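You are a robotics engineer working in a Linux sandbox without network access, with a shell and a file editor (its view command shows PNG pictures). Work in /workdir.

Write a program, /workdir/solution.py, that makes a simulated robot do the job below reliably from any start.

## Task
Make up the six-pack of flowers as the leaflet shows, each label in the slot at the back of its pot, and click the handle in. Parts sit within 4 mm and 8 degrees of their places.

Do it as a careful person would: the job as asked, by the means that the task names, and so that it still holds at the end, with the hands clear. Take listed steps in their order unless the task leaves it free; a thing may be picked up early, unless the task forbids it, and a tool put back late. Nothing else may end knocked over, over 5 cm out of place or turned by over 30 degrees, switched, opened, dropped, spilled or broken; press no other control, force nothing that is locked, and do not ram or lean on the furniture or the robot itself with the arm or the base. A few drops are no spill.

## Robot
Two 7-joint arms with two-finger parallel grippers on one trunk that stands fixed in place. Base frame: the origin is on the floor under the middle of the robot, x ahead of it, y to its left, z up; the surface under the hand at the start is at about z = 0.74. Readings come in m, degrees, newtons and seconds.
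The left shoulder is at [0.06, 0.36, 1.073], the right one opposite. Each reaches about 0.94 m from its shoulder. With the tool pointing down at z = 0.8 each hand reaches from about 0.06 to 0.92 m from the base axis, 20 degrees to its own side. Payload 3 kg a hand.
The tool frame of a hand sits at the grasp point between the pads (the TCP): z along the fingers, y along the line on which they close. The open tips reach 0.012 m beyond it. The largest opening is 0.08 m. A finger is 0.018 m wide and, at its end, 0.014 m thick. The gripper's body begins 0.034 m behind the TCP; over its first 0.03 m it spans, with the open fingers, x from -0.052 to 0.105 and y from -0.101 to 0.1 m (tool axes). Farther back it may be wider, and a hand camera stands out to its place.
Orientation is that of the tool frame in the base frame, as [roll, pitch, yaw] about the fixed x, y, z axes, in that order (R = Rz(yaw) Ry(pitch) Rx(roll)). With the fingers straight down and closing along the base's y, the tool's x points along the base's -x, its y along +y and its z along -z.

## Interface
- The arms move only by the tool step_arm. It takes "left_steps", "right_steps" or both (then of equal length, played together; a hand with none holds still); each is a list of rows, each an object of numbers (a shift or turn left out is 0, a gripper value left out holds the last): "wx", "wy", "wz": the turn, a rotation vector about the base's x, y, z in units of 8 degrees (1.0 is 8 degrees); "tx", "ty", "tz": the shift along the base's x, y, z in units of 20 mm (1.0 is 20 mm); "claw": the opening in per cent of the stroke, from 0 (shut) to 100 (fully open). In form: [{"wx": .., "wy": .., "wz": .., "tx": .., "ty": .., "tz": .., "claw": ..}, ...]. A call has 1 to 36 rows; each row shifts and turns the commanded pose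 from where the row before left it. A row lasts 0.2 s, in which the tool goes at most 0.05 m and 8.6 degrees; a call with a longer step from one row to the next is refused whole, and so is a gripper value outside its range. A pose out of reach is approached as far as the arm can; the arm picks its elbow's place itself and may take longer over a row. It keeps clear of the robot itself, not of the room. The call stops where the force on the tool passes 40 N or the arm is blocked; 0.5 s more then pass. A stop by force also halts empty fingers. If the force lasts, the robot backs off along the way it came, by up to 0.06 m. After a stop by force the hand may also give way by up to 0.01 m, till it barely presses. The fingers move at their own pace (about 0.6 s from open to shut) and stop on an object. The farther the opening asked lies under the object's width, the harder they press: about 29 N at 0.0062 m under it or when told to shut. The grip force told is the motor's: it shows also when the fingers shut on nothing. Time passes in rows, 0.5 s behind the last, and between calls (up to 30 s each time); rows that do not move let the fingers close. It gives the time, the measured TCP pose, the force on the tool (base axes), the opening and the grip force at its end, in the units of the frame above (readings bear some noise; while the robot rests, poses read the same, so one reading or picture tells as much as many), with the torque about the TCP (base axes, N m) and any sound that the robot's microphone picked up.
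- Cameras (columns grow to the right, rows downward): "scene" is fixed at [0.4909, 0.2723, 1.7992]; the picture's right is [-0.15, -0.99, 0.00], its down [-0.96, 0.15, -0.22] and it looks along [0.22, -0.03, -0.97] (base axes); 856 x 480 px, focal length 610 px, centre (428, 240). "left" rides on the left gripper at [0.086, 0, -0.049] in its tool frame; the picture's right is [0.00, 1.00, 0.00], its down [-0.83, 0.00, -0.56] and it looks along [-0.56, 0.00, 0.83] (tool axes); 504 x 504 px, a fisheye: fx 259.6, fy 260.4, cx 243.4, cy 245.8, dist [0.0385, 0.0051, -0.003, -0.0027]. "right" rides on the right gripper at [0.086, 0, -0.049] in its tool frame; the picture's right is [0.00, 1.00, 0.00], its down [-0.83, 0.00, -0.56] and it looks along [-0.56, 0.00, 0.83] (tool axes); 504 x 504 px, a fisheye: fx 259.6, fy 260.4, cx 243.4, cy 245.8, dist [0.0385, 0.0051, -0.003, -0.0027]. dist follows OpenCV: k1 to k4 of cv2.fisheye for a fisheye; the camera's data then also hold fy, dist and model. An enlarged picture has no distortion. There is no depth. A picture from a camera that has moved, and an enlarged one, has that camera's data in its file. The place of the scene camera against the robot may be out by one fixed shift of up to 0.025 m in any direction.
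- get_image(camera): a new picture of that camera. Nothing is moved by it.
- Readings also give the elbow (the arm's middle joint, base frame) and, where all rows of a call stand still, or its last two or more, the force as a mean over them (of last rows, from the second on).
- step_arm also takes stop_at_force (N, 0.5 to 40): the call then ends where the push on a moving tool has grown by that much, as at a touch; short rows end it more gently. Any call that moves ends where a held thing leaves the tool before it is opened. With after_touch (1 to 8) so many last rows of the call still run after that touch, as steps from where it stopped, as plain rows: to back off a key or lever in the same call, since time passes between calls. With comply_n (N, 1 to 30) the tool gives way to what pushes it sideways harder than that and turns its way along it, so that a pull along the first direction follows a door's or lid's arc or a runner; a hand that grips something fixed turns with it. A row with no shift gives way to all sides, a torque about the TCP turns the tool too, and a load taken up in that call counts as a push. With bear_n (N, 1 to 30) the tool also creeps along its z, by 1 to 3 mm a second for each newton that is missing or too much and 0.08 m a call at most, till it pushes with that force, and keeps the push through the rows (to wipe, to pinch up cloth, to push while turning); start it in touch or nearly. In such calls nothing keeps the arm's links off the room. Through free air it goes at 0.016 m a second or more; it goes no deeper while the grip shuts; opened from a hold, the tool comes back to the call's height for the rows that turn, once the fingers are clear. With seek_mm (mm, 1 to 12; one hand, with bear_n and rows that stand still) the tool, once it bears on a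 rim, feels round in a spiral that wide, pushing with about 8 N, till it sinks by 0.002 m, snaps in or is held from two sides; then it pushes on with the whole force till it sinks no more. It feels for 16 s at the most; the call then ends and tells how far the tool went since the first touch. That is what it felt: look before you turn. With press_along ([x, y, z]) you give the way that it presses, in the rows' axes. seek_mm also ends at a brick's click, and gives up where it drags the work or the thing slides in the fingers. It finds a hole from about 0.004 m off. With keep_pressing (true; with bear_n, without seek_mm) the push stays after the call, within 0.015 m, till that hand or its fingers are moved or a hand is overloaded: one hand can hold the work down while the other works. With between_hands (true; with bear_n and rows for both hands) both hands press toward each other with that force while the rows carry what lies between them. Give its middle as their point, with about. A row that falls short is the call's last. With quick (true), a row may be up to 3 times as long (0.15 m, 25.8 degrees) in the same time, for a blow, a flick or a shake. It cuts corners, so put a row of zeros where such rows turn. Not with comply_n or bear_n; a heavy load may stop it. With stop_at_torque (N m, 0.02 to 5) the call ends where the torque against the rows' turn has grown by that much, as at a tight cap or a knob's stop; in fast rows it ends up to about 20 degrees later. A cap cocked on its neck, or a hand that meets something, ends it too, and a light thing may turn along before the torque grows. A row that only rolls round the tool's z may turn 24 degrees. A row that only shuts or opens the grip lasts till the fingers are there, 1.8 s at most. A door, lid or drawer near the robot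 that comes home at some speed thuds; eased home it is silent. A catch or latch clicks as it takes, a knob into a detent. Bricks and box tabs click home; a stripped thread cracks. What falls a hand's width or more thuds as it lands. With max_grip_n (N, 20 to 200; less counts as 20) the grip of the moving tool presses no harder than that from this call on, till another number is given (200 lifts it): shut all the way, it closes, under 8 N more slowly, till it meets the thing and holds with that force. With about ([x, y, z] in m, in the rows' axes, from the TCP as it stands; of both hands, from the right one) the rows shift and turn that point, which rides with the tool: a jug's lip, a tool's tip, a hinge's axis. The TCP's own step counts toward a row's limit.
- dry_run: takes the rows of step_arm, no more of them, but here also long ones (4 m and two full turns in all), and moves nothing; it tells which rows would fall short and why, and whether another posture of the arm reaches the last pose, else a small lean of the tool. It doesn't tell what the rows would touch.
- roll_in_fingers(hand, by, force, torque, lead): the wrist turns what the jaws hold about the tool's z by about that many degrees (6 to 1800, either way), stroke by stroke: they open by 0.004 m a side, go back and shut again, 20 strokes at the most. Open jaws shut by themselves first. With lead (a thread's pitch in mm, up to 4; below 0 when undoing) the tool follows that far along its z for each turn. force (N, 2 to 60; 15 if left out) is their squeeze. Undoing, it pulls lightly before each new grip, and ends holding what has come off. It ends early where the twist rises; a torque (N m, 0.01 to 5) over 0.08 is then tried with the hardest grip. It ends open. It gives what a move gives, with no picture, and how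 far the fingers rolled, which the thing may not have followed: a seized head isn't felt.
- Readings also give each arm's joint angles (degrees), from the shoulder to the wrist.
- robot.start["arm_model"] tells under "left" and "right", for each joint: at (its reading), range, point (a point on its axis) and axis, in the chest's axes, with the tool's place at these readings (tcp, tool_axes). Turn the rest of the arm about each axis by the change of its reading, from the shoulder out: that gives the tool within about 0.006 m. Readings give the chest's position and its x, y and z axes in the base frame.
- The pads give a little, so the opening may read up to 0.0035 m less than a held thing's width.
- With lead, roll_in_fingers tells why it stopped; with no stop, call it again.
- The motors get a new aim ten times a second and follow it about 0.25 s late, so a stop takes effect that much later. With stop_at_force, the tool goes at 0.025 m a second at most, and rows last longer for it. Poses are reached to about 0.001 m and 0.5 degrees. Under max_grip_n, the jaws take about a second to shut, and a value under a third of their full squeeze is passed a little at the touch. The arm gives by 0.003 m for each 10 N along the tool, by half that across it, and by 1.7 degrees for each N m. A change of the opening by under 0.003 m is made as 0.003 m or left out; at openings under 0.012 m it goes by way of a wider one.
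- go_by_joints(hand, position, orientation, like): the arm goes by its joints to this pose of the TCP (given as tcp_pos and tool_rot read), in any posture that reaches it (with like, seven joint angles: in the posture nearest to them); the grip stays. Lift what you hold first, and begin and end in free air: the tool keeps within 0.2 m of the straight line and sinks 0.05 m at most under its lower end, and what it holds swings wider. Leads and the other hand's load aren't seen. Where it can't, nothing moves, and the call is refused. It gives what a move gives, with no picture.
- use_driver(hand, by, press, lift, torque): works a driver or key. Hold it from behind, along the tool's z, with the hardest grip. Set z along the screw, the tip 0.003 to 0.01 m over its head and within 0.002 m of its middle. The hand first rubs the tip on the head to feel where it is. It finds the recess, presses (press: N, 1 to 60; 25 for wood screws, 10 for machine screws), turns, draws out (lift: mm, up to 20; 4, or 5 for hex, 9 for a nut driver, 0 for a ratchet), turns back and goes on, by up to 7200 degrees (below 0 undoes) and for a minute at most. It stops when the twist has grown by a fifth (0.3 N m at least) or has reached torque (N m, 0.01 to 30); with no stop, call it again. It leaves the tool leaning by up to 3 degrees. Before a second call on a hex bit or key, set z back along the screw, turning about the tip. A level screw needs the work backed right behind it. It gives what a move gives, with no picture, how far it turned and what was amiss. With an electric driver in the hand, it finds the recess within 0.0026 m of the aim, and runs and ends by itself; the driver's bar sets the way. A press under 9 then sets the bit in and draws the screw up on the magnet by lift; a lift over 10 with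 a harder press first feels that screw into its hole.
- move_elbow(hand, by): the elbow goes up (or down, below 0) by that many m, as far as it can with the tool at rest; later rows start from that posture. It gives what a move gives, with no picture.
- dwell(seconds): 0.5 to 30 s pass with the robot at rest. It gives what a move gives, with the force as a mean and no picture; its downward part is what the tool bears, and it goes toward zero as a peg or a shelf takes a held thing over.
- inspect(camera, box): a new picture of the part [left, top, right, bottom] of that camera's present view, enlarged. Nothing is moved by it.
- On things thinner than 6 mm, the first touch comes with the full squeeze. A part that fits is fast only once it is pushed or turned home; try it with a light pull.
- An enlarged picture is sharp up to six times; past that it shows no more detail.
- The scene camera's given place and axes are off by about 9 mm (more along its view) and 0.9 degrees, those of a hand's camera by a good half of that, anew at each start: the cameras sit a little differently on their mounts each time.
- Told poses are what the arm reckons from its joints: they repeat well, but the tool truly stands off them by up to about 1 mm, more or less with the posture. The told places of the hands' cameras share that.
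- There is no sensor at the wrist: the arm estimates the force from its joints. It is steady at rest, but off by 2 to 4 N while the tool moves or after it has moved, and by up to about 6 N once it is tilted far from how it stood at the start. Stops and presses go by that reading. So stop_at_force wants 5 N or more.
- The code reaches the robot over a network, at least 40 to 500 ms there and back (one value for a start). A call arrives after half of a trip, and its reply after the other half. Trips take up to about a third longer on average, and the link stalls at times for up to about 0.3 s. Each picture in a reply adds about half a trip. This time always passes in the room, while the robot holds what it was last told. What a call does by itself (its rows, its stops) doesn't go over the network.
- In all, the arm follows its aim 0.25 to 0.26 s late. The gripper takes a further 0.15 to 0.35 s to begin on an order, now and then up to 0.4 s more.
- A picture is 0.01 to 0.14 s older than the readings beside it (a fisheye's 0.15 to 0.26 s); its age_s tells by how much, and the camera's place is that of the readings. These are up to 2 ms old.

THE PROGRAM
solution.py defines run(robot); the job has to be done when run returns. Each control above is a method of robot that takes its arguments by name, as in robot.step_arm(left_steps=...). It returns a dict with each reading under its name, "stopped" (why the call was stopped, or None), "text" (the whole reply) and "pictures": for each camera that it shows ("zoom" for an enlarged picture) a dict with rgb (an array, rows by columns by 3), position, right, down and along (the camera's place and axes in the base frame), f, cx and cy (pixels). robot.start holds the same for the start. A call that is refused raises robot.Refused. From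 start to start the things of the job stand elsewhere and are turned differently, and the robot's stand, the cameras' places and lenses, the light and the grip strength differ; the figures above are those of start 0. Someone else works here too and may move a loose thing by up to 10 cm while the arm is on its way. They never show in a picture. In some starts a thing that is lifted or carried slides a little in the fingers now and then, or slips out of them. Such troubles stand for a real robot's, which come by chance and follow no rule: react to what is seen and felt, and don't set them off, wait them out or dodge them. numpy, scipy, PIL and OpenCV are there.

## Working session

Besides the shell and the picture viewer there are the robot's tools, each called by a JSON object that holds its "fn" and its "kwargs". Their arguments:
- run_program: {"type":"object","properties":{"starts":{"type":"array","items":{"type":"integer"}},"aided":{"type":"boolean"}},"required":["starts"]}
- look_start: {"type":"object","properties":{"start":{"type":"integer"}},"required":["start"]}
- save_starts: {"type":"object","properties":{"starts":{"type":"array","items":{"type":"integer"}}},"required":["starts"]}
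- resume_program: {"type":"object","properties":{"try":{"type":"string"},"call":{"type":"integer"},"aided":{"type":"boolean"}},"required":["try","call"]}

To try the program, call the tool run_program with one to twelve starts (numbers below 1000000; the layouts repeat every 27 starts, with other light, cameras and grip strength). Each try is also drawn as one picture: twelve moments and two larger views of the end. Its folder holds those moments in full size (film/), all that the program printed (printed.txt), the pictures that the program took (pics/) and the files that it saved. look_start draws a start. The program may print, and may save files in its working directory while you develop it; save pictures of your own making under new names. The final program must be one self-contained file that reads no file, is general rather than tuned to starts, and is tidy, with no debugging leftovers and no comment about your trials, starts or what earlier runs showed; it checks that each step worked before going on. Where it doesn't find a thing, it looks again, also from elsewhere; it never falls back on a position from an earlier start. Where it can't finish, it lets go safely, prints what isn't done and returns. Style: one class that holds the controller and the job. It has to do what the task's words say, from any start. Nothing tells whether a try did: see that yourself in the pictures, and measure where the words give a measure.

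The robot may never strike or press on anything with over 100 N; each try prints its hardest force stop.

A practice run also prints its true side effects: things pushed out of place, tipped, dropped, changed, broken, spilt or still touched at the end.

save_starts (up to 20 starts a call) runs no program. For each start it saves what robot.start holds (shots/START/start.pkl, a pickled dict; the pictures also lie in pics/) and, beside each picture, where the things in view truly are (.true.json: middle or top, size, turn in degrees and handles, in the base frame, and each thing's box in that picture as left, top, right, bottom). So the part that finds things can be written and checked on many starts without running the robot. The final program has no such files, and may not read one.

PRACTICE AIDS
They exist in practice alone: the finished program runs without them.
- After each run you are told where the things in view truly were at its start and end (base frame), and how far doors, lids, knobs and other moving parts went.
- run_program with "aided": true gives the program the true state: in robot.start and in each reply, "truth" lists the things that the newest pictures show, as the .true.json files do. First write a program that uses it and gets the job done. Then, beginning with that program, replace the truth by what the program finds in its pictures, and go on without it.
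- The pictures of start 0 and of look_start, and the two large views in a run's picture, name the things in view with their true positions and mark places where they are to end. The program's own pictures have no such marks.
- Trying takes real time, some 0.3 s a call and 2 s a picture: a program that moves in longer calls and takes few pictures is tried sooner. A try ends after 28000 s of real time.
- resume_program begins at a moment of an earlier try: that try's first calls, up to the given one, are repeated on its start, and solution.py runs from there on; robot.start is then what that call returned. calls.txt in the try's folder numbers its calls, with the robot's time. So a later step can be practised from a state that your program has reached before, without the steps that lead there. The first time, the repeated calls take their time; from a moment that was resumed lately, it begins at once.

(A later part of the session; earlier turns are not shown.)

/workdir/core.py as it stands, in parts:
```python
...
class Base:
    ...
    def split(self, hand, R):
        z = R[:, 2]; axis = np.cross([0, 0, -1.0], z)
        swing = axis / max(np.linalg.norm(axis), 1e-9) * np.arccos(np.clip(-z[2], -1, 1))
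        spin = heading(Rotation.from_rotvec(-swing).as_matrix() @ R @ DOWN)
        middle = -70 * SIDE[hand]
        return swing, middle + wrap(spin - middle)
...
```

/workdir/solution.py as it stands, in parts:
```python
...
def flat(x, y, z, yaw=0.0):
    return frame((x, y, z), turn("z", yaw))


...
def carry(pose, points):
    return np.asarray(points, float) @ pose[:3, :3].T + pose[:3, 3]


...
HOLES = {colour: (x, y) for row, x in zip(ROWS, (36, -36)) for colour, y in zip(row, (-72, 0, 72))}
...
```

```bash
cd /workdir && ls runs/056_start279/film; cat > t53.py <<'E'
import sys; sys.path.insert(0,'/tmp'); from s import *
# end truth as printed: carrier x y turn; deck; then pot,label for red yellow purple white orange pink; handle
D={270:"752 229 -102 752 228 801 292 817 288 788 220 803 217 772 150 787 146 731 307 746 304 717 236 732 233 701 166 718 161 752 229",
271:"707 217 -82 707 217 732 293 749 296 743 221 761 222 753 151 770 154 661 282 677 284 672 211 689 213 681 141 699 143 707 217",
272:"746 202 -88 746 202 780 276 795 277 783 204 798 205 786 132 801 132 708 273 723 275 709 200 725 201 712 130 730 130 746 202",
273:"788 207 -89 788 207 823 280 840 280 824 208 841 208 824 136 840 137 751 279 768 279 752 207 769 207 752 135 769 136 788 207",
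274:"791 196 -94 791 197 832 266 850 265 827 195 844 193 822 122 838 121 759 271 775 270 755 199 773 198 751 128 768 127 791 196",
275:"758 187 -90 757 187 794 259 809 259 794 187 810 186 793 115 811 114 723 259 739 258 721 187 738 188 721 116 738 116 758 187",
276:"749 238 -99 748 238 795 302 810 300 784 232 799 230 773 160 790 157 724 314 741 311 713 244 728 241 701 172 718 169 749 238",
277:"714 201 -107 715 202 770 259 786 254 749 190 765 185 727 122 742 117 702 282 717 277 681 212 697 207 658 144 676 139 714 201",
278:"747 193 -87 746 193 779 266 797 267 783 194 800 194 786 122 803 123 708 263 725 263 710 191 725 192 713 120 731 121 747 193",
279:"780 223 -96 780 223 824 291 839 289 815 219 830 217 807 148 823 147 751 299 767 296 743 227 761 226 735 155 752 153 780 223",
280:"740 209 -101 739 208 789 272 806 269 775 201 791 197 761 131 776 128 717 287 734 283 704 214 720 211 690 145 707 142 740 209",
281:"795 219 -79 795 218 816 296 833 299 830 226 845 228 844 155 860 158 745 283 762 286 760 211 776 214 773 141 789 145 795 219"}
want=[(0,0)]+[np.add(HOLES[c],(d,0)) for c in 'red yellow purple white orange pink'.split() for d in (0,16.2)]+[(0,0)]
for k,v in D.items():
    v=np.array(v.split(),float); P=np.c_[v[3:].reshape(-1,2),np.zeros(14)]
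    print(k,'%.1f mm'%norm(carry(inv(flat(v[0],v[1],0,v[2]+90)),P)[:,:2]-np.array(want),axis=1).max(),end='; ')
E
python3 t53.py; echo; cat src/*.py | md5sum; md5sum solution.py; grep -n -i -E "open\(|pickle|truth|trial|start [0-9]|debug|todo|print\(|sleep|dwell" solution.py; grep -c "^class " solution.py
```

```text
00_0s.png
01_50s.png
02_90s.png
03_123s.png
04_159s.png
05_231s.png
06_312s.png
07_399s.png
08_512s.png
09_641s.png
10_796s.png
11_951s.png
270 2.0 mm; 271 3.2 mm; 272 1.9 mm; 273 1.8 mm; 274 2.3 mm; 275 1.4 mm; 276 2.1 mm; 277 2.3 mm; 278 2.2 mm; 279 2.0 mm; 280 2.1 mm; 281 1.6 mm; 
aab5c1f0864769409ae6310a23b8ad00  -
aab5c1f0864769409ae6310a23b8ad00  solution.py
1437:                print(f"The {called(name)} has slipped out of the {hand} hand.")
1880:        print(f"Stopped: {trouble}. Not done: {', '.join(undone) or 'taking the hands away'}.")
1
```

View /workdir/runs/056_start279/film.png

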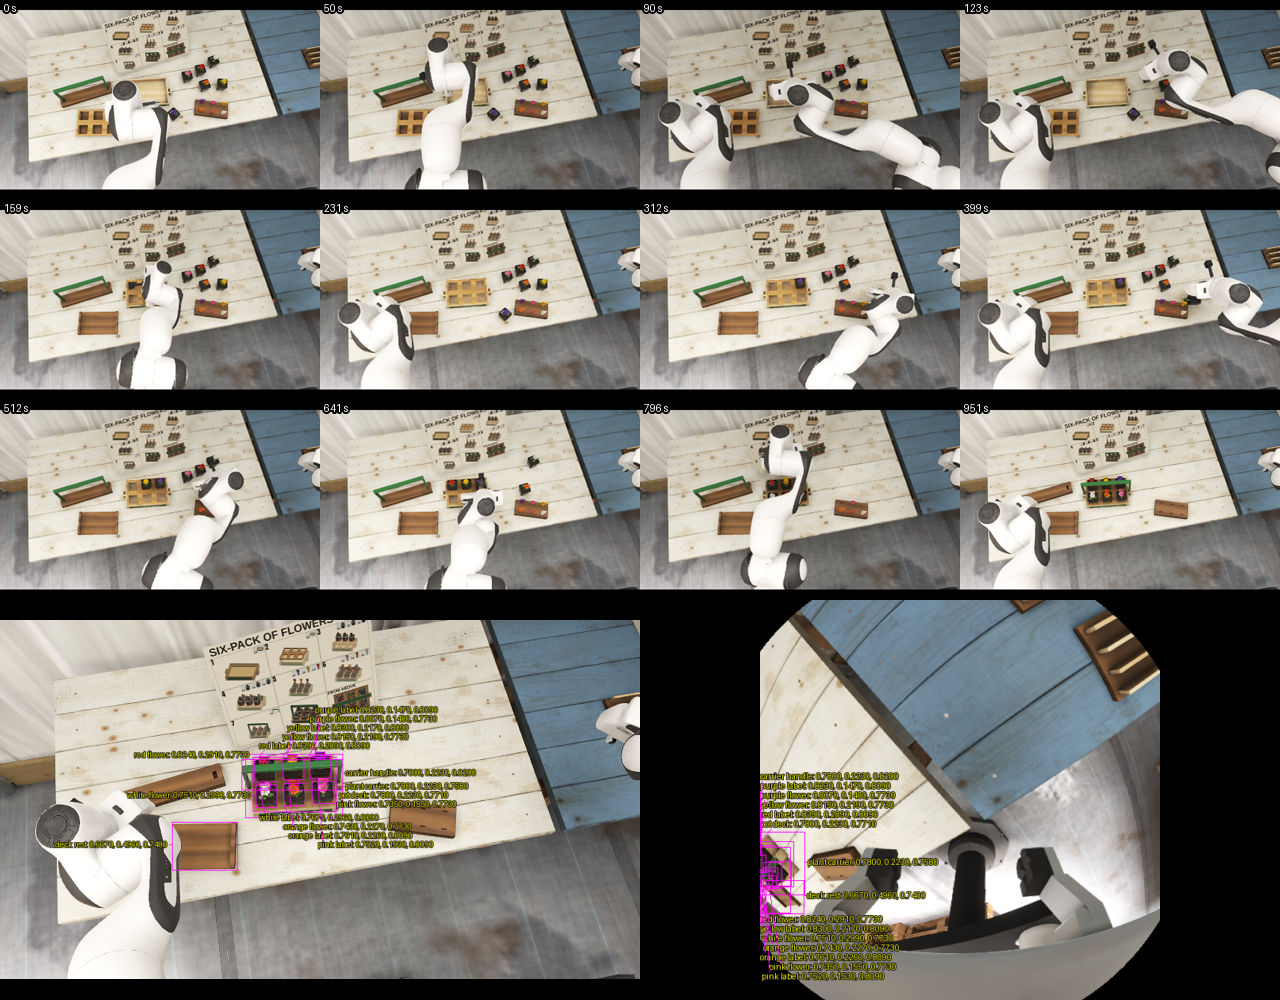

